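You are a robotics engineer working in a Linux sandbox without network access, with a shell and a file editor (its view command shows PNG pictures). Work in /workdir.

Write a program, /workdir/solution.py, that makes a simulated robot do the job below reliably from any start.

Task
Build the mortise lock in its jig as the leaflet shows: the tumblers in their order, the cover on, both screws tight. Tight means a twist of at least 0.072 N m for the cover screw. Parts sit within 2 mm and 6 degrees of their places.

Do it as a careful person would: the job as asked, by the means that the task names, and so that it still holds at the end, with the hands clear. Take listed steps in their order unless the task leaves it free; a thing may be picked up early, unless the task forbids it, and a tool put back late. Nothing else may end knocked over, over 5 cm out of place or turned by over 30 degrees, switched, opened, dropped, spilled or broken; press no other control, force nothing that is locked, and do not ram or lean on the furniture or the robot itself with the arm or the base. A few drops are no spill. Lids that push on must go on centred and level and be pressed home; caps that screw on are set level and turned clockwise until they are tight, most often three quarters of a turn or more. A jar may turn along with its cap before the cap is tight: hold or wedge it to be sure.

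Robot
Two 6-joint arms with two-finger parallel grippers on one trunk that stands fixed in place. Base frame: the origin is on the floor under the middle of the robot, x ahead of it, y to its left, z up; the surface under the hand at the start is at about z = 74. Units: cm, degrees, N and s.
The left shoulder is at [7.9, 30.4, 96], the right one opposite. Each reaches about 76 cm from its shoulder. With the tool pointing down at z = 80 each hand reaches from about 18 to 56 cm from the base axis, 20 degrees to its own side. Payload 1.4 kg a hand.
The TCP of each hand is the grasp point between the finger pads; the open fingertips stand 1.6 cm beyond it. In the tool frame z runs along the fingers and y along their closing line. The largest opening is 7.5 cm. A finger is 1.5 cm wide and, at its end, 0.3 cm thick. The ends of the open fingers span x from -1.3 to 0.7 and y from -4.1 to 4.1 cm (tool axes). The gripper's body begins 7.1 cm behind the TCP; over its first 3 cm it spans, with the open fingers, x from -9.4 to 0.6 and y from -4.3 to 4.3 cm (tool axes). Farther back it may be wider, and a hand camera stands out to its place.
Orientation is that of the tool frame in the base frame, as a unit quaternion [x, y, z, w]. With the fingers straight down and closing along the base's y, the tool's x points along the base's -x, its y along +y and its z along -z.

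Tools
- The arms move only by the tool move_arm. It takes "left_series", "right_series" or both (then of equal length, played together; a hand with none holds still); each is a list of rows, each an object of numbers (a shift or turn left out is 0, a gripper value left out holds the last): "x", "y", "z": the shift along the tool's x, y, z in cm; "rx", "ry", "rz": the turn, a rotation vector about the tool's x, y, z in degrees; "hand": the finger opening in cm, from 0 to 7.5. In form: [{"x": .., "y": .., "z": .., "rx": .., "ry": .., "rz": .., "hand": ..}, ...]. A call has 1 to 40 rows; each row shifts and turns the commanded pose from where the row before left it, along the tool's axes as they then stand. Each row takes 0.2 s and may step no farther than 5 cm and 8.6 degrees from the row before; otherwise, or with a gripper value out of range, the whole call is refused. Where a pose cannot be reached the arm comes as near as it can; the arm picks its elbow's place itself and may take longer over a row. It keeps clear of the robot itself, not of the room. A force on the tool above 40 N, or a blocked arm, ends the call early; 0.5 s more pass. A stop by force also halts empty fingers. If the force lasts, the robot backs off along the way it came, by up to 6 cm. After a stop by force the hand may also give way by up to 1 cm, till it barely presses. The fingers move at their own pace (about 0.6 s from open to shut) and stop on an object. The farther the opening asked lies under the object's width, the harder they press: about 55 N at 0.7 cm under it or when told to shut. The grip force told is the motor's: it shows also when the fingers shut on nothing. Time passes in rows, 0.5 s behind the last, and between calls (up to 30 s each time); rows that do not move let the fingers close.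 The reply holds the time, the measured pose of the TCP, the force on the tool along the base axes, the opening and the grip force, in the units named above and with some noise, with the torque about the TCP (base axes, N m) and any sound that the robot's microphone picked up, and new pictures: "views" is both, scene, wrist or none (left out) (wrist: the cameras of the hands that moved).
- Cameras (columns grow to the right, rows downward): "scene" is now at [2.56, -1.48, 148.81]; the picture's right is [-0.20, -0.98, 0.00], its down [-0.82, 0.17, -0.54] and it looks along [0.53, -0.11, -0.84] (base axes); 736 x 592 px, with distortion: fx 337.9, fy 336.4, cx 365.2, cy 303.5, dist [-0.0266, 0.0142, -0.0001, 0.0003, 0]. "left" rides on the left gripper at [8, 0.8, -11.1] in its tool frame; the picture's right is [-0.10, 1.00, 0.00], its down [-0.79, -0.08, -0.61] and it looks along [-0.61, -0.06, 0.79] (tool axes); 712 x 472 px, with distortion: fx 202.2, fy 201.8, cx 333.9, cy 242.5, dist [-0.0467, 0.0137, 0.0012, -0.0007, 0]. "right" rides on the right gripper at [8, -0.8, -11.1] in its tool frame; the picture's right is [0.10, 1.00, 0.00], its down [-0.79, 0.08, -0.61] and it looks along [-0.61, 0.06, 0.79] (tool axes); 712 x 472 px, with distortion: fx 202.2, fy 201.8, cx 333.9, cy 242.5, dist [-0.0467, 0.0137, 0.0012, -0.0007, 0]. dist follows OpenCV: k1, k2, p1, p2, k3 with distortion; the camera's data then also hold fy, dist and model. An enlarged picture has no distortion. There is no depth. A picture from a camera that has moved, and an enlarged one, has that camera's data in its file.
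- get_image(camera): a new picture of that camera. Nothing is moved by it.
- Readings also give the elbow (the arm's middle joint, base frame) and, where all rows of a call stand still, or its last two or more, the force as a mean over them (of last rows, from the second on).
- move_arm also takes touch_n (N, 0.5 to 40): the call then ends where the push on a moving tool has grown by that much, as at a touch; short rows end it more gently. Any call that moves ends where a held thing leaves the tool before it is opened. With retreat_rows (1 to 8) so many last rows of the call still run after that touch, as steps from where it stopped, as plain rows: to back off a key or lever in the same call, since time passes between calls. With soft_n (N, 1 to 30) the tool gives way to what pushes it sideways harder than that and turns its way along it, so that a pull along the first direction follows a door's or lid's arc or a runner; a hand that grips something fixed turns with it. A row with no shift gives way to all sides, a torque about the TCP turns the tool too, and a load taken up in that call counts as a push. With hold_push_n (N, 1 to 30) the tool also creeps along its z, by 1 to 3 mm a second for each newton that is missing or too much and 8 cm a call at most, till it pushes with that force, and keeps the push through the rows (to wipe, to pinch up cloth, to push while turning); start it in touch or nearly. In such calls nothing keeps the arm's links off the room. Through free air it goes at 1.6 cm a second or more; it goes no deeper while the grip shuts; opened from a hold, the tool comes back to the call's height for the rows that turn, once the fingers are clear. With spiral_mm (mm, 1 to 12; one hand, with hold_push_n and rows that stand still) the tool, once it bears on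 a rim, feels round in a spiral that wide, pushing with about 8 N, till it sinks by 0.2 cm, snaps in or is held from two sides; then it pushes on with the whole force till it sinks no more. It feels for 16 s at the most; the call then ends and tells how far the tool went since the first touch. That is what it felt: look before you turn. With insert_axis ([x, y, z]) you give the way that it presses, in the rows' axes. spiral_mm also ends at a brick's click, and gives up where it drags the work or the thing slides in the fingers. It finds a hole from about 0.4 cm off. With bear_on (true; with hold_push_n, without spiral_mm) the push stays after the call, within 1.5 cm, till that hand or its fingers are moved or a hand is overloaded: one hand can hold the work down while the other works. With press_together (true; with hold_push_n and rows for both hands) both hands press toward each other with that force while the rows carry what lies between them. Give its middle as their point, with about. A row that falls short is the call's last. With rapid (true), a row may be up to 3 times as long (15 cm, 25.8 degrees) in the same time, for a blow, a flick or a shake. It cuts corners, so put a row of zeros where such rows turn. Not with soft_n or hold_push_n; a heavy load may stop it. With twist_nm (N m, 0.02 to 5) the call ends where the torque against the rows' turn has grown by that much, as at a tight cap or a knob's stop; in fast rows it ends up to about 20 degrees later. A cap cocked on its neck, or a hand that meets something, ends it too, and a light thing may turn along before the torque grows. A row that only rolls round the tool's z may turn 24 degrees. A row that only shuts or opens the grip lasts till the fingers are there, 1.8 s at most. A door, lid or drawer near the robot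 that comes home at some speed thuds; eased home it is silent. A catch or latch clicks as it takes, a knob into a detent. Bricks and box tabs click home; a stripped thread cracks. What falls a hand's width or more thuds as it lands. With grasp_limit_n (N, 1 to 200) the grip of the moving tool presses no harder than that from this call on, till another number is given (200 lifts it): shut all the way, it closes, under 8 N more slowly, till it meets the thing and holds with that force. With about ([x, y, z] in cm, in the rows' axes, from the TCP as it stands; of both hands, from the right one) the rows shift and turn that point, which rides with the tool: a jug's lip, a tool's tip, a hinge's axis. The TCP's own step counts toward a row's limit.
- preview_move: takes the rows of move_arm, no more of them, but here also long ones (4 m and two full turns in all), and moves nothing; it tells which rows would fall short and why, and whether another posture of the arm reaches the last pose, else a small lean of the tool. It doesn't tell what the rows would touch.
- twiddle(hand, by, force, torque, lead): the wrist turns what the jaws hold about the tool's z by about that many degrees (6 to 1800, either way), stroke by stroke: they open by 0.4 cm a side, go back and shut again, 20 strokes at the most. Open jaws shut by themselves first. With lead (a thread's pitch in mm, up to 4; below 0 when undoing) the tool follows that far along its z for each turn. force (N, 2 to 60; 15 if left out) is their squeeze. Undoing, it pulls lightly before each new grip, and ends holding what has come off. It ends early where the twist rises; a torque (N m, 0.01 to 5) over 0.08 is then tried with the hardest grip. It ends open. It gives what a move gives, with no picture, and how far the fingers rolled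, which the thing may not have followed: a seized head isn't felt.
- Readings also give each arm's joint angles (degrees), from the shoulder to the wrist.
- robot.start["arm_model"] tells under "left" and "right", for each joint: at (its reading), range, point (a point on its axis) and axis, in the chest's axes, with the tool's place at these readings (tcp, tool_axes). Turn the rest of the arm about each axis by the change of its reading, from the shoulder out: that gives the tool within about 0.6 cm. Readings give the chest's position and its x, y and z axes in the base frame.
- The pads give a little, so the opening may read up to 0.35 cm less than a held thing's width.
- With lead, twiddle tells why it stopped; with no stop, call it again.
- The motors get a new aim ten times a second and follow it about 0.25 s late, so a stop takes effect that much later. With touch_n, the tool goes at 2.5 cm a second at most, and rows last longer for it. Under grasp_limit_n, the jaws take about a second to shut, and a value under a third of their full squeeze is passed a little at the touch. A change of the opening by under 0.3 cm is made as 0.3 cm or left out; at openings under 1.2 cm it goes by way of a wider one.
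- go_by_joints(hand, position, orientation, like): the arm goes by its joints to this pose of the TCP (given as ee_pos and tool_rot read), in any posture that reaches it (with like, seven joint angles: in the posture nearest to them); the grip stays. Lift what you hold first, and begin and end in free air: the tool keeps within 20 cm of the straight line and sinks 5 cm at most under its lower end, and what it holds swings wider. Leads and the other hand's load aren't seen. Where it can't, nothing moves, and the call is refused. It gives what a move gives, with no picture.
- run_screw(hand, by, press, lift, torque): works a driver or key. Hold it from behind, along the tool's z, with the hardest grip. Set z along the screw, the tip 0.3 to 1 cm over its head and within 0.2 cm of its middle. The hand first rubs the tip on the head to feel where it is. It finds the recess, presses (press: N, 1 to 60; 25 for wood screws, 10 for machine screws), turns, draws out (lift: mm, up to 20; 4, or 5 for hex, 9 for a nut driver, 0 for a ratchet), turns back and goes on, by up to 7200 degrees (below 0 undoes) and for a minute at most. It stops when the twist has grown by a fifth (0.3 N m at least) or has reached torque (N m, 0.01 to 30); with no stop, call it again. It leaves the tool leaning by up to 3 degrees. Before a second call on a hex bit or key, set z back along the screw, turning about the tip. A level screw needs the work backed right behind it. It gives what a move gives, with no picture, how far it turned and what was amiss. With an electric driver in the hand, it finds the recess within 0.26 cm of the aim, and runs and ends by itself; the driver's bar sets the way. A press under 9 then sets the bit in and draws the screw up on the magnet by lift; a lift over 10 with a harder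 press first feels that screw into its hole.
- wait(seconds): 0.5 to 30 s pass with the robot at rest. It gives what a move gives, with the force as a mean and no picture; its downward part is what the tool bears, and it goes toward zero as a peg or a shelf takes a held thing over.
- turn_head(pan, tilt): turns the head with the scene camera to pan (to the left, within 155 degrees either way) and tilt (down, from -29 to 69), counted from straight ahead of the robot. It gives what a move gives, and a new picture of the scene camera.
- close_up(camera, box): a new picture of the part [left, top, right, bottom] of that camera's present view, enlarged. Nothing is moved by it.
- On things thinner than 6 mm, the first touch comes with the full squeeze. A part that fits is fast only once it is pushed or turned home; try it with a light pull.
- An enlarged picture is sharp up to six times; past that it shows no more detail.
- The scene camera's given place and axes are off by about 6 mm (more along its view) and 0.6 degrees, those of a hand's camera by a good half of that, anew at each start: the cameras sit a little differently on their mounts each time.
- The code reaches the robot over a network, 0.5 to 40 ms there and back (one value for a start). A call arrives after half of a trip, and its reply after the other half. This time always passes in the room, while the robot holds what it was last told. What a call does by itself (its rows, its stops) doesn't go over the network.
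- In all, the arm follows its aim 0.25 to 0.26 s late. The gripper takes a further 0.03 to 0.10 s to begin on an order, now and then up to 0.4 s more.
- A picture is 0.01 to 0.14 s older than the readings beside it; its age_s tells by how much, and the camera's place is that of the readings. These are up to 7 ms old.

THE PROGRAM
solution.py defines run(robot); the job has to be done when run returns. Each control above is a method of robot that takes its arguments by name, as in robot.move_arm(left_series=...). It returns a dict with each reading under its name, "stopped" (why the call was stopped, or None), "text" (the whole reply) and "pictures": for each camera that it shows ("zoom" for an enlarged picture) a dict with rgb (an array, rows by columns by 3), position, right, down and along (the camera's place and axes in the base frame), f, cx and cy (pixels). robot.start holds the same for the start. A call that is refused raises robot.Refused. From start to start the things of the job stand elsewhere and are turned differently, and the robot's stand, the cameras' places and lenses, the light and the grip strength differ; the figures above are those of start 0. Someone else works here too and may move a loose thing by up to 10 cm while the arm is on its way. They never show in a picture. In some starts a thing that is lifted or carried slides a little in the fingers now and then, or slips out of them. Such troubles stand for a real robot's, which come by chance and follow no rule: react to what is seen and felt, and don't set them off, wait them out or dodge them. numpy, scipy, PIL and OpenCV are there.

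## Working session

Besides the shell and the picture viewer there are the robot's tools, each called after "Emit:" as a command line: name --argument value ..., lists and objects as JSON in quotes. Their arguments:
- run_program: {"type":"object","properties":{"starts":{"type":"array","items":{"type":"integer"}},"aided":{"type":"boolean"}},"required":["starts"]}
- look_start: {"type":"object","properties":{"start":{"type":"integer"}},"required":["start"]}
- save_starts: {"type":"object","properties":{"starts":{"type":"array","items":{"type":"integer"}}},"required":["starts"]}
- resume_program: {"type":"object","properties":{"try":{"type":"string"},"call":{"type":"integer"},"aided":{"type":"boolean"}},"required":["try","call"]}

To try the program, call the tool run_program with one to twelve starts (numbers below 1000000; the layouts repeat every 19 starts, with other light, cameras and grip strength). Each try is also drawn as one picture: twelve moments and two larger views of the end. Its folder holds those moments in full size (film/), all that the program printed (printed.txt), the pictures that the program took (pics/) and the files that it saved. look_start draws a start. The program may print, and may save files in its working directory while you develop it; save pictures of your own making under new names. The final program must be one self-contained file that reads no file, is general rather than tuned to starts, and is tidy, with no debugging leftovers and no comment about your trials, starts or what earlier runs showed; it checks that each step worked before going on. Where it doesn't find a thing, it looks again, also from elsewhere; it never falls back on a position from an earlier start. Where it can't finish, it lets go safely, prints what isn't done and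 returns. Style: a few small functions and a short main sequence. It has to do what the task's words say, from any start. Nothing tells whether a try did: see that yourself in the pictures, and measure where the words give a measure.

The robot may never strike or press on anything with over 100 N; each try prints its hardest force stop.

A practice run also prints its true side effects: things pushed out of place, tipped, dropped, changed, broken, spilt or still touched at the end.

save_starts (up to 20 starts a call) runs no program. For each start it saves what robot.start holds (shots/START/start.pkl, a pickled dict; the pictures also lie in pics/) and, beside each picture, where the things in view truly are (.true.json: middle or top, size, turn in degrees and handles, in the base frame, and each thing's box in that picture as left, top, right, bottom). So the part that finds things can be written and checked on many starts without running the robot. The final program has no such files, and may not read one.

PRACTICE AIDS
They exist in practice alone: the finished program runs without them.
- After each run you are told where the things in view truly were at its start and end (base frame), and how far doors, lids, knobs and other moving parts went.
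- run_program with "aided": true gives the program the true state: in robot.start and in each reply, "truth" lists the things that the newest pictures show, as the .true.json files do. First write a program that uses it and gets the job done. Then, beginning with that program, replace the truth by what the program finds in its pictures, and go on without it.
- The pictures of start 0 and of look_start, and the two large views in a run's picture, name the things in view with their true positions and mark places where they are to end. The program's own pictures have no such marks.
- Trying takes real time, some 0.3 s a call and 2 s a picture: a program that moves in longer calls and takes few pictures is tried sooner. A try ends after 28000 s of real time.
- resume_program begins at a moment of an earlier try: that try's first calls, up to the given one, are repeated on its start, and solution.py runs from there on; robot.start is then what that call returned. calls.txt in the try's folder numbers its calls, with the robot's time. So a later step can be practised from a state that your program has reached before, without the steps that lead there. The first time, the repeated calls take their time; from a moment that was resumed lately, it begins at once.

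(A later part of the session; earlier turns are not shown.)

```bash
cd /workdir/dev; cat v_kit.py v_parts.py v_case.py
```

```text
# ---------------------------------------------------------------- the parts

ALONG, ACROSS, ANY = (0, 180), (90, 270), range(0, 360, 15)  # headings of the hand on a part
SPARE = 3  # grasps of this rank only serve to move a part about on the bench


class Part:
    """A part of the lock.

    seat is its pose in the lock, and entry how far above that it first meets what guides it in. It goes in turned
    by twist, may be let go as high as drop, and is picked up with the fingers dip deeper than its grasps have them.
    """

    def __init__(self, name, shape, seat, entry, grips, bases=None, raised=0.0, same=(np.eye(4),), opening=1.0, drop=0.22,
                 twist=0, dip=-0.05):
        self.name, self.shape, self.seat, self.entry, self.grips = name, shape, seat, entry, grips
        self.bases, self.same = shape.bases if bases is None else np.array(bases, float), np.array(same)
        self.raised, self.opening, self.drop, self.twist, self.dip = raised, opening, drop, twist, dip
        self.level, self.squeeze = TABLE + 0.25 + 1.3 * (raised > 0), 200 if shape in (COVER, DRIVER, SCREW, SPRING) else 30
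        self.push = 1.2 if shape is SCREW else 3.5  # how hard it is pressed in
        self.blur = 0.5 if shape is SPRING else 0.17 + 0.012 * shape.radius  # how far off its seat it may seem to be
        self.looks = SCREW_GLINT if shape is SCREW else shape
        self.pose = self.origin = self.goal = None
        self.done = self.tight = self.tumbled = False
        self.presses = 0  # of the driver on it
        self.leeway = 0  # how far the fingers may brush other things, where it lies hemmed in
        self.flops, self.decoys = [], []  # grasps that did not work out, and poses at which it was sought in vain

    @cached_property
    def grasps(self):
        """Tool poses on the part at which the fingers keep clear of the rest of it, their widths, and their ranks."""
        G, widths, ranks = map(np.array, zip(*self.grips, *spare_grips(self.shape) * (len(self.bases) > 1)))
        free = clearance([(self.shape, np.eye(4))], carry(G, gripper_balls(widths + 0.4)), 0.3) > 0.1
        return G[free], widths[free], ranks[free]

    def akin(self, grasp):
        """Which of its grasps are much like this one."""
        return np.abs(as_six(inv(grasp) @ self.grasps[0]) / np.repeat([4, 14], 3)).max(1) < 1

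    def from_above(self, pose):
        """Which of its grasps come from above when it has this pose, with the fingers off the mat."""
        G, widths, _ = self.grasps
        lowest = (carry(pose @ G, gripper_balls(widths)) @ [0, 0, 1, -1]).min(1)
        return ((pose @ G)[:, 2, 2] < -0.4) & (lowest > TABLE - 0.1 - self.raised)

    @property
    def misgivings(self):
        """What speaks against each grasp from how its like has fared."""
        return 1.2 * sum(map(self.akin, self.flops), np.zeros(len(self.grasps[0])))

    @property
    def middle(self):
        return apply(self.pose, self.shape.middle)

    @property
    def upright(self):
        return np.argmax(self.bases @ -self.pose[2, :3]) == 0

    def unrolled(self, T):
        """Of the poses that look the same as T, the one in which its bases face down the most."""
        rolls = [around(SPRING, np.eye(4), turn(x=a)) for a in range(0, 360 if self.shape is SPRING else 1, 4)]
        return max((T @ S @ R for S, R in product(self.same, rolls)), key=lambda U: -(self.bases @ U[2, :3]).sum())


def grips(*places, first=0):
    """Grasps at places (x, y, height of the fingertips, headings of the hand, width) on a part, ranked in this order."""
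    rises = {tilt: 0.3 * np.cos(np.radians(tilt)) + 0.56 * abs(np.sin(np.radians(tilt))) for tilt in range(-60, 61, 6)}
    return [(tool_pose((x, y, tip + rises[tilt]), heading, tilt) @ inv(PINCH), width, rank)
            for rank, (x, y, tip, headings, width) in enumerate(places, first) for heading, tilt in product(headings, rises)]


def spare_grips(shape):
    """Grasps from all round across each piece of a shape, and across all of it where that is level both on a side and upright."""
    frames = turn(z=90), np.eye(4), turn(x=90)
    spans = [((cloud.min(0) + cloud.max(0)) / 2, *across) for cloud, *_ in shape.clouds for across in zip(np.ptp(cloud, axis=0), frames)]
    for yaw in {round(np.degrees(np.arctan2(y, x))) % 180 for x, y, z in shape.bases if abs(z) < 0.5}:
        reach = shape.corners @ turn(z=yaw)[:3, 1]
        ends = [shape.corners[np.abs(reach - end) < 0.05].mean(0) for end in (reach.min(), reach.max())]
        spans.append((np.mean(ends, 0), np.ptp(reach), turn(z=yaw)))
    return [(shift(*middle) @ across @ turn(x=flip) @ turn(y=tilt) @ inv(PINCH), width, SPARE)
            for middle, width, across in spans for flip, tilt in product((0, 180), range(0, 360, 12)) if 0.35 < width < 5]


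def hub_grips(width, *tips):
    return grips(*[(0, 0, tip, ANY, width) for tip in tips])


def screw_grips():
    """Grasps on a screw's head with its tip towards the hand's camera, and spare ones for a screw that lies."""
    spare = grips((1.3, 0, 0, ALONG, 0.92), (0.9, 0, 0, ACROSS, 1.8), first=SPARE)
    spare += grips((1.1, 0, 0, (25, 155, 205, 335), 1.6), (0.9, 0, 0, (55, 125, 235, 305), 1.9), first=SPARE + 4)
    return [(tool_pose((0, 0, 1.56), 0, tilt) @ shift(0.25, 0, -0.03) @ inv(PINCH), 0.92, 0) for tilt in range(42, 63, 2)] + [
        (turn(y=-80) @ shift(z=-0.03) @ G, width, rank) for G, width, rank in spare]


def tumbler_grips():
    return grips((-3, 0, -0.12, ALONG, 2.2)) + grips((-3, 0, 0.03, ALONG, 2.2), (-1.2, 0, 0.03, ALONG, 1.96), first=SPARE)


def driver_grips():
    return [(tool_pose((0, 0, -depth), 0, tilt), 4.2, 0) for depth, tilt in product((3.5, 5), range(0, 91, 3))]


def kit():
    """The parts in the leaflet's order."""
    return [
        Part('switch', SWITCH, shift(-1.2, -7.4), 0.4, grips((0, 0, 0.6, ACROSS, 2.0), (0, 0, 0.72, ALONG, 1.0)), drop=0.32),
        Part('motor', MOTOR, shift(-2.7, 2.2), 0.4, grips((0.1, 0, 0.55, ALONG, 1.8), (0, 0, 0.55, ACROSS, 2.8)), drop=0.32),
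        Part('latch', LATCH, shift(-3.1, 5.8), 1.83, grips(*[(x, 0, 0.12, ALONG, 0.69) for x in (1.1, 1.6, 2.1)],
                                                           (-1.2, 0, 0.3, ALONG, 2.4), (4.6, 0, 0.75, ACROSS, 0.39))),
        Part('spring', SPRING, shift(3.17, 5.8), 1.5, grips((0, 0, 0.42, ALONG, 1.2)), [(0, 0, -1), (1, 0, 0)],
             same=(np.eye(4), turn(z=180)), opening=0.4, drop=0.5, dip=0.3),
        Part('follower', FOLLOWER, shift(1, 1.6, -0.35), 0.6, hub_grips(2.27, 1.0, 1.2), drop=0.25, twist=6),
        Part('cam', CAM, shift(-2.4, -1), 1.6, hub_grips(1.6, 0.7, 0.85)),
        Part('rocker', ROCKER, shift(3.4, -1.2), 1.6, hub_grips(1.49, 0.7, 0.85)),
        Part('deadbolt', DEADBOLT, shift(-3.04, -4.6), 2.25,
             grips((-0.6, 0, 0.8, ALONG, 3.4), (-0.35, 0, 0.8, ALONG, 3.4), (-1.7, 0, 0.55, ACROSS, 3.4))),
        *[Part(name + ' tumbler', tumbler(neck, colour), shift(2.2, -4.6, z), 2.25 - z, tumbler_grips(),
               [(0, 0, -1)], raised=0.8, drop=min(0.65, 1.38 - z))
          for name, colour, neck, z in (('brass', 'gold', 0.35, 0.3), ('black', 'black', 0, 0.6), ('steel', 'steel', -0.35, 0.9))],
        Part('cover', COVER, shift(z=1.6), 0.65, grips((1, 1.6, 0.4, ANY, 2.68)), [(0, 0, -1)], raised=0.8),
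        *[Part(name + ' screw', SCREW, shift(x, y, 1.05), 0.75, screw_grips(), [(0.985, 0, -0.174)], same=turned(), drop=0.45,
               dip=0.25)
          for name, (x, y) in zip(('left', 'right'), SCREW_HOLES)]]

TABLE, BOARD, FLOOR = 74.0, 74.5, 75.05  # heights of the mat, the blue boards and the case's floor


def sticker(x0, x1, y0, y1, z):
    return box(x0, x1, y0, y1, z, z + 0.002)


def tumbler(neck, colour):
    outline = [(x, s * y) for x, y in ((-4.4, 0.6), (-4, 1.1), (-2, 1.1), (0, 0.8), (0.4, 0.69), (0.69, 0.4), (0.8, 0))
               for s in (-1, 1)]
    z = 0.278, 0.28
    return Shape((plate(outline, *z), disc(0, 0, 0.335, *z, 16), box(-3.73, -2.98, -0.365, 0.365, *z),
                  box(-2.98, -2.5, neck - 0.15, neck + 0.15, *z), box(-2.5, -1.8, -0.6, 0.6, *z)), colours=colour)


SWITCH = Shape(box(-1, 1, -0.5, 0.5, 0, 1.3), box(-0.8, -0.4, -0.2, 0.2, 1.3, 1.43), colours='green red')
MOTOR = Shape(plate(rounded(-0.2, 1.4, -0.9, 0.9, 0.15), 0, 1.3), plate(rounded(-1.4, -0.2, -0.89, 0.89, 0.22), 0, 1.16),
              disc(0.8, 0, 0.3, 1.3, 1.42, 12), sticker(-1.15, -0.45, -0.6, 0.6, 1.16), colours='steel black gold white')
LATCH = Shape(np.array([(x, y, z) for y in (-1.2, 1.2) for x, z in ((0, 0), (0, 1.45), (-2.18, 1.45), (-3.3, 0.2), (-3.3, 0))]),
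              box(0, 4.41, -0.345, 0.345, 0, 0.64), box(4.41, 4.8, -1, 1, 0, 1.35), colours='gold grey')
SPRING = Shape(rod((0.6, -1.4), (0.6, 1.4)) + [0, 0, 0.6], colours='dark')
FOLLOWER = Shape(disc(0, 0, 1.135, 0.6, 1.85), disc(0, 0, 0.8, 0, 0.6),
                 (lathe(0, 0, (0.8, 1.85), (0.8, 2.11), (0.715, 2.2)), box(-0.5, 0.5, -0.5, 0.5, 2.19, 2.2)),
                 plate([(-0.48, 1), (0.48, 1), (0.215, 3.58), (-0.215, 3.58)], 1.13, 1.65), colours='gold')
CAM = Shape((disc(0, 0, 0.8, 0, 1.43), disc(0, 0, 0.335, 0, 1.43, 12)), box(-0.33, 0.33, -1.8, -0.7, 0, 0.61), colours='red')
ROCKER = Shape((disc(0, 0, 0.745, 0, 1.43), disc(0, 0, 0.335, 0, 1.43, 12)),
               plate([(-0.33, 0.65), (0.33, 0.65), (0.3, 2.71), (0, 3), (-0.3, 2.71)], 0, 0.5), colours='dark')
DEADBOLT = Shape(box(-3.4, 0, -1.7, 1.7, 0, 1.47), box(1.61, 2.11, -0.25, 0.25, 0.27, 1.45),
                 (box(0, 6.4, -1.5, 1.5, 0.268, 0.27), box(4.86, 5.88, -0.33, 0.33, 0.268, 0.27)))
COVER = Shape((plate(rounded(-4.88, 4.9, -8.8, 8.8, 0.33), 0.198, 0.2),
               *[disc(x, y, r, 0.198, 0.2, 12) for (x, y), r in zip([*SCREW_HOLES, (3.7, 7.8), (2.2, -4.6)], (0.3, 0.3, 0.34, 0.34))]),
              (disc(1, 1.6, 1.34, 0.2, 1.39), disc(1, 1.6, 0.835, 0.2, 1.39)), sticker(-3.42, -1.01, -6.02, -1, 0.2),
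              colours='grey grey white')
# A screw that lies on the bench looks thinner than it is, for its flanks mirror the ground.
SCREW, SCREW_GLINT = (Shape(lathe(0, 0, (shank - 0.06, 0), (shank, 0.1), (shank, 1.4), sides=12), disc(0, 0, head, 1.4, 1.76, 12))
                      for shank, head in ((0.235, 0.44), (0.2, 0.37)))
RECESS = 0, 0, 1.76  # the mouth of a screw's recess
RACK_BLOCK = Shape(box(-3.5, 3.5, -13.7, 5.3, -7, 0), colours='gold')
LOCK = Shape(*JIG.clouds[:1], *CASE.clouds, *JIG.clouds[1:], colours=' '.join(JIG.colours[:1] + CASE.colours + JIG.colours[1:]))
STAND, TABLETOP = Shape(box(-20, 17, -45, 45, 79, 86.5)), Shape(box(0, 120, -120, 120, -70, 0))
OUT_OF_REACH = Shape(box(73, 120, -120, 120, 0, 0.1))

# The driver's frame lies in its top, the rack's in the mouth of the driver's hole.
TIP = shift(z=-22.25)
BIT = Shape(disc(0, 0, 0.335, -19.85, -13.4, 12), lathe(0, 0, (0.295, -19.85), (0.295, -21.55), (0.07, -22.25), sides=12))
DRIVER = Shape(np.vstack([plate(rounded(-2.1, 2.1, -2.1, 2.1, 0.6), -10.3, -0.45), plate(rounded(-1.7, 1.7, -1.7, 1.7, 0.25), -10.75, 0)]),
               lathe(0, 0, (1.43, -10.75), (1.43, -12.6), (0.65, -13.4)), *BIT.clouds,
               box(-3.05, 2.05, -0.38, 0.38, -12.18, -11.34), *[box(-1.3, 1.3, y, y + 0.002, -9.38, -2.97) for y in (-2.102, 2.1)],
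               colours='red black grey grey red black')
RACK = Shape((box(-3.5, 3.5, -13.7, 5.3, -7, 0), disc(0, 0, 0.52, -6, 0, 12)),
             lathe(0, -8.2, (1, 2.3), (1.6, 10), (1.16, 12.5), sides=12), colours='gold')
LEAFLET_FOOT = Shape(apply(turn(y=31), box(0, 0.3, -21, 21, 0, 5)) + [0, 0, 0.2])
LEAFLET = Shape(apply(turn(y=31), box(0, 0.3, -21, 21, 0, 30)) + [0, 0, 0.2], box(0, 19, -21, 21, 0, 0.3))

# The gripper, in the tool frame. A finger is given by cuts (z, x0, x1, y0, y1); its y counts from its pad.
FINGER_CUTS = np.array([(-5, -9.4, 0.45, 0.3, 2.4), (-3, -6, 0.44, 0.11, 1.54), (-1.14, -3.3, 0.44, 0.05, 0.76), (1.6, -0.72, 0.4, 0.01, 0.28)])
FINGERS = [Shape(*[np.vstack([box(*cut[1:], cut[0], cut[0])[::2] for cut in FINGER_CUTS[k:k + 2]]) * [1, s, 1] for k in range(3)])
           for s in (1, -1)]
PALM = Shape(box(-9.6, 0.5, -4.5, 4.5, -8.2, -5), disc(-4.4, 0, 3.2, -27, -8.2, 8))
CAMERA = Shape(np.vstack([box(7, 9.8, -2, 2, -13.1, -10.3), box(-2, -1, -1, 1, -13, -11)]))
PINCH = shift(-0.15, 0, 1.3)

# For keeping clear of things the gripper is a set of balls (x, y, z, radius, share of the opening).
BALLS = np.array([
    *[(x, s * y, z, 0.13, s / 2) for z, count in [*product((1.47, -1.14, -2, -3, -4, -5), [5]), *product(np.arange(1.3, -1, -0.17), [2])]
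      for x0, x1, y0, y1 in [[np.interp(z, FINGER_CUTS[:, 0], column) for column in FINGER_CUTS.T[1:]]]
      for x, y, s in product(np.linspace(x0 + 0.15, x1 - 0.12, count), (y0 + 0.13, y1 - 0.13), (1, -1))],
    *[(x, y, -6.6, 1.9, 0) for x, y in product((-8.3, -5.8, -3.3, -0.8), (-3.3, 0, 3.3))],
    *[(-4.4, 0, z, 3.6, 0) for z in (-10, -14, -18, -22, -25)], (4, 0, -12, 1.2, 0), (8.4, -0.8, -11.7, 1.7, 0), (8.4, 0.8, -11.7, 1.7, 0)])


# ---------------------------------------------------------------- the lock
# The lock's frame lies in the middle of the case's floor: x to the back wall, y to the latch end, z up.

def rounded(x0, x1, y0, y1, r):
    middles = (x1 - r, y1 - r), (x0 + r, y1 - r), (x0 + r, y0 + r), (x1 - r, y0 + r)
    return [(x + r * np.cos(a), y + r * np.sin(a))
            for k, (x, y) in enumerate(middles) for a in np.linspace(k, k + 1, 4) * np.pi / 2]


def pocket(x, y, a, b, wall):
    return box(x - a - wall, x + a + wall, y - b - wall, y + b + wall, 0, 0.4), box(x - a, x + a, y - b, y + b, 0, 0.4)


def pin(x, y, r, height):
    return lathe(x, y, (r, 0), (r, height - 0.7 * r), (0.62 * r, height), sides=16)


SCREW_HOLES = (-3.8, 7.9), (3.8, -7.9)
CASE = Shape(
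    box(-5.2, 4.9, -8.8, 8.8, -0.25, 0), box(4.65, 4.9, -8.8, 8.8, 0, 1.6),
    box(-4.9, 4.9, 8.55, 8.8, 0, 1.6), box(-4.9, 4.9, -8.8, -8.55, 0, 1.6),
    *[box(-4.9, -4.65, a, b, 0, 1.6) for a, b in ((-8.8, -6.35), (-2.85, 4.55), (7.05, 8.8))],
    *[box(-5.2, -4.9, a, b, -0.25, 1.83) for a, b in ((-11.8, -6.35), (-2.85, 4.55), (7.05, 11.8))],
    pocket(-2.7, 2.2, 1.45, 0.95, 0.2), pocket(-1.2, -7.4, 1.05, 0.55, 0.17),
    (disc(1, 1.6, 1.2, 0, 0.25), disc(1, 1.6, 0.86, 0, 0.25)),
    *[box(0.2, 1.15, y - 0.3, y + 0.3, 0, 0.7) for y in (5.1, 6.5)],
    *[box(2.2, 4.2, y - 0.15, y + 0.15, 0, 0.35) for y in (5.0, 6.6)],
    *[(disc(x, y, 0.55, 0, 1.62), disc(x, y, 0.23, 0.5, 1.62)) for x, y in SCREW_HOLES],
    pin(3.7, 7.8, 0.3, 2.25), pin(2.2, -4.6, 0.3, 2.25), pin(3.4, -1.2, 0.3, 1.6), pin(-2.4, -1, 0.3, 1.6),
    *[pin(x, y, 0.145, 0.75) for x, y in ((-2.95, -2.2), (-1.85, -2.2), (2.85, 0.8), (3.95, 0.8))])
JIG = Shape(
    plate(rounded(-6.2, 6.2, -13.2, 13.2, 0.5), -1.05, -0.27),
    *[disc(x, y, 0.38, -0.27, -0.07, 8) for x in (-2.5, 5) for y in (-11.8, 11.8)], box(4.97, 5.77, -9.67, 9.67, -0.27, 0.5),
    *[box(-4, 5.77, s * 8.88, s * 9.67, -0.27, 0.5) for s in (-1, 1)],
    *[box(-6.02, -5.27, s * 8, s * 11.6, -0.27, 0.53) for s in (-1, 1)], colours='grey ' * 5 + 'blue')
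```

```bash
cd /workdir/dev; cat v_geom.py
```

```text
from functools import cached_property
from itertools import product

import cv2
import numpy as np
from numpy.linalg import inv
from scipy.optimize import least_squares
from scipy.spatial import ConvexHull
from scipy.spatial.transform import Rotation


# ---------------------------------------------------------------- poses (4 x 4 matrices, cm and degrees)

def shift(x=0.0, y=0.0, z=0.0):
    T = np.eye(4)
    T[:3, 3] = x, y, z
    return T


def turn(x=0.0, y=0.0, z=0.0):
    T = np.eye(4)
    T[:3, :3] = cv2.Rodrigues(np.radians([x, y, z]).astype(float))[0]
    return T


def apply(T, points):
    return np.asarray(points, float) @ T[:3, :3].T + T[:3, 3]


def carry(T, balls):
    """Balls (x, y, z, radius) under each of a stack of poses."""
    points = balls[..., :3] @ T[..., :3, :3].swapaxes(-1, -2) + T[..., None, :3, 3]
    return np.concatenate([points, np.broadcast_to(balls[..., 3:4], (*points.shape[:-1], 1))], -1)


def rotvec(T):
    return Rotation.from_matrix(T[..., :3, :3]).as_rotvec(degrees=True)


def standing_on(base):
    """A turn that makes this direction point down."""
    return turn(y=np.degrees(np.arccos(-base[2].clip(-1, 1)))) @ turn(z=-np.degrees(np.arctan2(base[1], base[0])))


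def as_pose(six):
    return shift(*six[:3]) @ turn(*six[3:])


def as_six(T):
    return np.concatenate([T[..., :3, 3], rotvec(T)], -1)


def yaw_of(T):
    return np.degrees(np.arctan2(T[1, 0] - T[0, 1], T[0, 0] + T[1, 1]))


def wrap(angle):
    return (angle + 180) % 360 - 180


def norm(v):
    return float(np.linalg.norm(v))


# ---------------------------------------------------------------- shapes made of convex pieces

def box(x0, x1, y0, y1, z0, z1):
    return np.array([(x, y, z) for x in (x0, x1) for y in (y0, y1) for z in (z0, z1)], float)


def lathe(x, y, *rings, sides=24):
    """Upright round body through rings given as (radius, z)."""
    a = np.arange(sides) * 2 * np.pi / sides
    return np.vstack([np.c_[x + r * np.cos(a), y + r * np.sin(a), np.full(sides, z)] for r, z in rings])


def disc(x, y, r, z0, z1, sides=24):
    return lathe(x, y, (r, z0), (r, z1), sides=sides)


def rod(*rings, sides=16):
    """Round body along x through rings given as (radius, x)."""
    return lathe(0, 0, *rings, sides=sides)[:, [2, 0, 1]]


def plate(outline, z0, z1):
    return np.array([(x, y, z) for x, y in outline for z in (z0, z1)], float)


def hull(points):
    """Face planes of a convex piece, and its edges with the normals to either side."""
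    h = ConvexHull(points)
    ends, normals = [], []
    for i, (corners, others) in enumerate(zip(h.simplices, h.neighbors)):
        for k, j in enumerate(others):
            if i < j and h.equations[i, :3] @ h.equations[j, :3] < 0.9999:
                ends.append(np.delete(corners, k))
                normals.append((h.equations[i, :3], h.equations[j, :3]))
    return np.unique(h.equations.round(6), axis=0), np.array(ends), np.array(normals)


def ray_span(planes, points, eye):
    """The stretch of each sight line, from the point (0) to the eye (1), that lies inside a convex piece."""
    height = points @ planes[:, :3].T + planes[:, 3]
    slope = planes[:, :3] @ eye + planes[:, 3] - height
    t = -height / np.where(np.abs(slope) < 1e-9, 1e-9, slope)
    return np.where(slope < 0, t, 0).max(1).clip(0), np.where(slope >= 0, t, 1).min(1).clip(None, 1)


class Shape:
    """A rigid thing. Each piece is a cloud of corner points, or a tuple of such a cloud and the holes in it.

    colours names each piece's colour; the last name also goes for the remaining pieces.
    """

    def __init__(self, *pieces, colours='grey'):
        self.colours = (colours.split() + colours.split()[-1:] * len(pieces))[:len(pieces)]
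        self.pieces, self.clouds = [], []
        corners, ends, normals, hollow = [], [], [], []
        for piece in pieces:
            clouds = piece if isinstance(piece, tuple) else (piece,)
            self.clouds.append(clouds)
            self.pieces.append([])
            for k, cloud in enumerate(clouds):
                planes, e, n = hull(cloud)
                self.pieces[-1].append(planes)
                ends.append(e + sum(map(len, corners)))
                normals.append(n)
                hollow += [k > 0] * len(e)
                corners.append(cloud)
        self.corners, self.ends, self.normals = np.vstack(corners), np.vstack(ends), np.vstack(normals)
        self.hollow = np.array(hollow)
        self.crease = (self.normals[:, 0] * self.normals[:, 1]).sum(1) < 0.85
        self.points = np.insert(self.corners, 3, 0, 1)  # the corners as balls without size
        self.middle = (self.corners.min(0) + self.corners.max(0)) / 2
        self.radius = np.linalg.norm(self.corners - self.middle, axis=1).max()

    @cached_property
    def inside(self):
        """Points strewn through the shape."""
        points = np.random.default_rng(0).uniform(self.corners.min(0), self.corners.max(0), (400, 3))
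        return points[self.gaps(points, 1) < 0.05]

    @cached_property
    def skin(self):
        """Points along the shape's edges."""
        return np.vstack([np.linspace(a, b, int(norm(b - a) / 0.3) + 2) for a, b in self.corners[self.ends]])

    @cached_property
    def bases(self):
        """The directions that may point down when the shape has come to rest: its -z, then those after a tumble."""
        solids, faces = [clouds[0] for clouds in self.clouds], hull(self.corners)[0]
        centre = np.average([cloud.mean(0) for cloud in solids], 0, [ConvexHull(cloud).volume for cloud in solids])
        heights = -(faces[:, :3] @ centre + faces[:, 3])
        stable = ((centre + heights[:, None] * faces[:, :3]) @ faces[:, :3].T + faces[:, 3]).max(1) < 0.002
        bases = [(0, 0, -1)]
        for k in np.argsort(heights):
            if stable[k] and heights[k] < 2.6 * heights.min() and (np.array(bases) @ faces[k, :3]).max() < 0.8:
                bases.append(faces[k, :3])
        return np.array(bases, float)

    def hides(self, points, eye, slack=0.03):
        """Which points (in the shape's frame) the shape hides from the eye; the eye's own housing does not count."""
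        hidden = np.zeros(len(points), bool)
        sight = eye - points
        reach = np.linalg.norm(sight, axis=1)
        sight /= reach[:, None]
        for (body, *holes), (cloud, *_) in zip(self.pieces, self.clouds):
            middle = cloud.mean(0)
            near = np.linalg.norm(np.cross(middle - points, sight), axis=1) < np.linalg.norm(cloud - middle, axis=1).max()
            i = np.flatnonzero(near & ~hidden)
            if len(i):
                a, b = ray_span(body, points[i], eye)
                inside = (b - a).clip(0) * (b < 1)
                for hole in holes:
                    c, d = ray_span(hole, points[i], eye)
                    inside -= (np.minimum(b, d) - np.maximum(a, c)).clip(0)
                hidden[i] = (inside * reach[i] > 0.001) & (b * reach[i] > slack)
        return hidden

    def gaps(self, points, reach):
        """At least how far points (in the shape's frame) are from the shape, up to reach; negative inside it."""
        gap = np.full(len(points), float(reach))
        near = np.flatnonzero(np.linalg.norm(points - self.middle, axis=1) < self.radius + reach)
        for (planes, *_), (cloud, *_) in zip(self.pieces, self.clouds):
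            i = near[((points[near] > cloud.min(0) - reach) & (points[near] < cloud.max(0) + reach)).all(1)]
            gap[i] = np.minimum(gap[i], (points[i] @ planes[:, :3].T + planes[:, 3]).max(1))
        return gap

    def depth(self, points):
        """How deep in the shape the deepest of some points (in its frame) lies; negative outside it and in its holes."""
        def beyond(planes):
            return (points @ planes[:, :3].T + planes[:, 3]).max(1)
        return max(np.min([-beyond(body), *map(beyond, holes)], 0).max() for body, *holes in self.pieces)

    def samples(self, eye, spacing):
        """Places on the edges that face the eye: corner numbers and the fraction between them."""
        a, b = self.corners[self.ends[:, 0]], self.corners[self.ends[:, 1]]
        facing = np.einsum('ekj,ej->ek', self.normals, eye - a) > 0
        shown = np.where(self.hollow, self.crease, (facing[:, 0] != facing[:, 1]) | self.crease & facing[:, 0])
        total = np.r_[0, np.cumsum(np.linalg.norm(b - a, axis=1) * shown)]
        along = np.arange(spacing / 2, total[-1], spacing)
        e = np.searchsorted(total, along) - 1
        return self.ends[e], ((along - total[e]) / (total[e + 1] - total[e]))[:, None]

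    def edges(self, eye, spacing):
        """Visible edge points and their directions."""
        ends, t = self.samples(eye, spacing)
        a, b = self.corners[ends[:, 0]], self.corners[ends[:, 1]]
        points = a + t * (b - a)
        seen = ~self.hides(points, eye)
        return points[seen], ((b - a) / np.linalg.norm(b - a, axis=1)[:, None])[seen]


def clearance(items, balls, reach=3.0):
    """For each set of balls (x, y, z, radius), its least gap to the placed shapes, up to reach."""
    flat = balls.reshape(-1, 4)
    gap = np.full(len(flat), reach)
    for (shape, T), chosen in product(items, (flat[:, 3] < 0.5, flat[:, 3] >= 0.5)):
        radii = flat[chosen, 3]
        gap[chosen] = np.minimum(gap[chosen], shape.gaps(apply(inv(T), flat[chosen, :3]), reach + radii.max(initial=0)) - radii)
    return gap.reshape(balls.shape[:-1]).min(-1)


def rests_on(items, shape, T):
    """Whether a placed shape about touches one of the others, and reaches into none."""
    return -0.45 < max(max(other.depth(apply(inv(U) @ T, np.vstack([shape.skin, shape.inside]))),
                           shape.depth(apply(inv(T) @ U, other.skin))) for other, U in items) < 0.25


# ---------------------------------------------------------------- pictures and edge fitting

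# log(red / green) and log(blue / green) of the colours on the bench
HUES = dict(mat=(-0.49, -0.25), blue=(-0.4, 0.47), grey=(0, 0), green=(-1.0, -0.62), red=(0.9, -0.1), gold=(0.15, -0.6))


class View:
    """An undistorted picture with its camera's pose."""

    def __init__(self, picture, pose=None):
        self.rgb = np.ascontiguousarray(picture['rgb'])
        self.f, self.centre = picture['f'], np.array([picture['cx'], picture['cy']])
        self.size = np.array(self.rgb.shape[1::-1])
        self.pose = camera_pose(picture) if pose is None else pose

    @cached_property
    def smooth(self):
        return cv2.GaussianBlur(np.sqrt(self.rgb.astype(np.float32) + 12) * 16, (0, 0), 0.9)

    @cached_property
    def colours(self):
        """A mask for each colour's name. Glare passes for gold too, and grey takes in all from black to white."""
        rgb = cv2.GaussianBlur(self.rgb, (0, 0), 0.8)
        log, light = np.log(rgb + np.float32(8)), rgb.max(2)
        u, v = log[..., 0] - log[..., 1], log[..., 2] - log[..., 1]
        nearest = np.argmin([(u - a) ** 2 + (v - b) ** 2 for a, b in HUES.values()], 0)
        masks = {name: nearest == k for k, name in enumerate(HUES)}
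        grey = masks['grey'] | (light < 28) & (nearest < 2)
        return dict(masks, grey=grey, black=grey & (light < 85), dark=grey & (light < 150), steel=grey & (light > 70),
                    white=grey & (light > 130), gold=masks['gold'] | grey & (light > 200) & (v < -0.12), ground=nearest < 2)

    def pixels(self, points):
        v = apply(inv(self.pose), points)
        return v[..., :2] / np.maximum(v[..., 2:], 0.1) * self.f + self.centre

    def sight(self, pixels):
        flat = (np.asarray(pixels, float) - self.centre) / self.f
        return np.concatenate([flat, np.ones_like(flat[..., :1])], -1) @ self.pose[:3, :3].T

    def on_level(self, pixels, z):
        ray = self.sight(pixels)
        return self.pose[:3, 3] + ray * (z - self.pose[2, 3]) / ray[..., 2:]

    def holds(self, pixels, margin=3):
        return ((pixels > margin) & (pixels < self.size - 1 - margin)).all(-1)

    def scale(self, point):
        """Pixels per cm at a point."""
        return self.f / max(apply(inv(self.pose), point)[2], 1.0)

    def steps(self, pixels, normals, reach):
        """Strength of the colour step at each whole offset along the normals."""
        offsets = np.arange(-reach - 1, reach + 2)
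        line = pixels[:, None] + offsets[None, :, None] * normals[:, None]
        across = normals[:, None, ::-1] * [1, -1]
        profile = sum(cv2.remap(self.smooth, (line + k * across).astype(np.float32), None, cv2.INTER_LINEAR,
                                borderMode=cv2.BORDER_REPLICATE) for k in (-2, 0, 2)) / 3
        return np.linalg.norm(profile[:, 2:] - profile[:, :-2], axis=2) / 2


def camera_pose(picture):
    T = shift(*picture['position'])
    T[:3, :3] = Rotation.from_matrix(np.c_[picture['right'], picture['down'], picture['along']]).as_matrix()
    return T


def image_normals(view, points, directions):
    pixels = view.pixels(points)
    tangent = view.pixels(points + 0.01 * directions) - pixels
    return pixels, tangent[:, ::-1] * [1, -1] / (np.linalg.norm(tangent, axis=1)[:, None] + 1e-9)


def edge_candidates(view, pixels, normals, reach, keep=5):
    """Offsets and strengths of the clearest picture edges across each model edge point."""
    step = view.steps(pixels, normals, reach)
    left, mid, right = step[:, :-2], step[:, 1:-1], step[:, 2:]
    offset = np.arange(1 - reach, reach) + (0.5 * (right - left) / np.maximum(2 * mid - left - right, 1e-6)).clip(-1, 1)
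    strength = ((mid >= left) & (mid > right)) * mid ** 2 / (mid ** 2 + 25) * mid ** 0.25 / 2
    best = np.argsort(-strength, axis=1)[:, :keep]
    return np.take_along_axis(offset, best, 1), np.take_along_axis(strength, best, 1)


def shown(view, points, blockers):
    """Which points the view shows past the blockers."""
    seen = view.holds(view.pixels(points))
    for shape, T in blockers:
        seen[seen] = ~shape.hides(apply(inv(T), points[seen]), apply(inv(T), view.pose[:3, 3]))
    return seen


def visible_edges(view, items, blockers=(), spacing=5):
    """Edge points and directions (base frame) of placed shapes that the view shows past the blockers."""
    points, directions = [], []
    for shape, T in items:
        P, D = shape.edges(apply(inv(T), view.pose[:3, 3]), spacing / view.scale(apply(T, shape.middle)))
        P, D = apply(T, P), D @ T[:3, :3].T
        seen = shown(view, P, [(other, U) for other, U in [*items, *blockers] if other is not shape or U is not T])
        points.append(P[seen])
        directions.append(D[seen])
    return np.vstack(points), np.vstack(directions)


def moved(M, items):
    return [(shape, M @ T) for shape, T in items]


def edge_field(view, shrink):
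    """Direction of the picture's edges, as doubled angles weighted by a saturating strength."""
    small = cv2.resize(view.smooth, None, fx=1 / shrink, fy=1 / shrink, interpolation=cv2.INTER_AREA)
    gx, gy = cv2.Sobel(small, -1, 1, 0) / 8, cv2.Sobel(small, -1, 0, 1) / 8
    xx, yy, xy = (gx * gx).sum(2), (gy * gy).sum(2), (gx * gy).sum(2)
    return cv2.GaussianBlur(np.dstack([xx - yy, 2 * xy]) / (xx + yy + 30)[..., None], (0, 0), 0.8)


def doubled(normals):
    return np.c_[normals[:, 0] ** 2 - normals[:, 1] ** 2, 2 * normals[:, 0] * normals[:, 1]]


def slide(field, shrink, pixels, weights, r):
    """The weighted sum of a shrunk field's channels at some pixels, for each of their shifts by up to r of its cells."""
    spots = np.round((pixels + 0.5) / shrink - 0.5).astype(int)
    low = spots.min(0)
    width, height = spots.max(0) - low + 1
    stamp = np.zeros((height, width, field.shape[2]), np.float32)
    np.add.at(stamp, (spots[:, 1] - low[1], spots[:, 0] - low[0]), weights)
    area = cv2.warpAffine(field, np.c_[np.eye(2), r - low], (width + 2 * r, height + 2 * r), flags=cv2.INTER_NEAREST)
    return cv2.matchTemplate(area, stamp, cv2.TM_CCORR)


def search(view, items, reach, blockers=(), rolls=(0,), zooms=(1,)):
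    """A rigid shift (base frame) that lays placed shapes onto the picture, within reach cm across the view."""
    P, D = visible_edges(view, items, blockers, 4)
    if len(P) < 12:
        return np.eye(4)
    middle, eye = P.mean(0), view.pose[:3, 3]
    scale, sight = view.scale(middle), (middle - eye) / norm(middle - eye)
    shrink = int(np.clip(round(scale / 22), 2, 4))
    field, r, found = edge_field(view, shrink), int(reach * scale / shrink) + 1, []
    for roll, zoom in product(rolls, zooms):
        M = shift(*(eye + (middle - eye) / zoom)) @ turn(*(sight * roll)) @ shift(*-middle)
        pixels, normals = image_normals(view, apply(M, P), D @ M[:3, :3].T)
        _, score, _, at = cv2.minMaxLoc(slide(field, shrink, pixels, doubled(normals), r))
        found.append((score, shift(*view.pose[:3, :2] @ (np.array(at) - r) * shrink / scale / zoom) @ M))
    return max(found, key=lambda f: f[0])[1]


def fit(views, items, frame, slack, spread=4.0, blockers=(), expected=None):
    """Move placed shapes as one until their edges lie on the pictures' edges, starting about spread pixels off.

    slack is how far (three shifts, three turns, along the axes of frame) they may be from where they are
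    expected. Returns the move (base frame) and how well their edges are found (0 to 1).
    """
    M, stiffness = np.eye(4), np.diag(1 / np.square(slack))
    expected = frame if expected is None else expected
    for wide, narrow in (spread, spread / 2), (spread / 2, 1.2), (1.5, 1.0):
        F, J, offset, strength = M @ frame, [], [], []
        for view in views:
            P, D = visible_edges(view, moved(M, items), blockers)
            if len(P):
                pixels, normals = image_normals(view, P, D)
                G = np.stack([((view.pixels(P + axis * 1e-3) - pixels) * normals).sum(1) * 1e3 for axis in F[:3, :3].T], 1)
                J.append(np.c_[G, np.radians(np.cross(apply(inv(F), P), G))])
                o, s = edge_candidates(view, pixels, normals, int(2.5 * wide + 3))
                offset.append(o)
                strength.append(s)
        if sum(map(len, J)) < 12:
            return M, 0.0
        J, offset, strength, x = np.vstack(J), np.vstack(offset), np.vstack(strength), np.zeros(6)
        pull = stiffness @ as_six(inv(expected) @ F)
        for sigma in np.geomspace(wide, narrow, 14):
            like = strength * np.exp(-0.5 * ((offset - (J @ x)[:, None]) / sigma) ** 2)
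            total = like.sum(1)
            w = total / (total + 0.35) / (1 + sigma) ** 2
            A = J.T @ (J * w[:, None]) + stiffness
            x = np.linalg.solve(A, J.T @ (w * (like * offset).sum(1) / (total + 1e-9)) - pull)
        M = F @ as_pose(x) @ inv(frame)
    return M, float(np.mean(total / (total + 0.1)))


def locate(views, items, frame, slack, blockers, reach, turns=(np.eye(4),), spread=5, **scope):
    """Like fit, but tried also from the best matches within reach cm, for each of some turns about the frame's origin."""
    turns = [shift(*frame[:3, 3]) @ rotation @ shift(*-frame[:3, 3]) for rotation in turns]
    starts = [search(views[0], moved(M, items), reach, blockers, **scope) @ M for M in turns]
    if norm((starts[0] @ frame - frame)[:3, 3]) * views[0].scale(frame[:3, 3]) > spread:
        starts.insert(0, np.eye(4))
    if len(views) > 1:
        sight = (frame - views[0].pose)[:3, 3]
        starts += [shift(*sight * depth / norm(sight)) @ starts[-1] for depth in (-reach, reach)]
    fits = [fit(views, moved(M, items), M @ frame, slack, spread, blockers, frame) for M in starts]
    k = np.argmax([quality + 0.02 * (k == 0) for k, (_, quality) in enumerate(fits)])
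    return fits[k][0] @ starts[k], fits[k][1]
```

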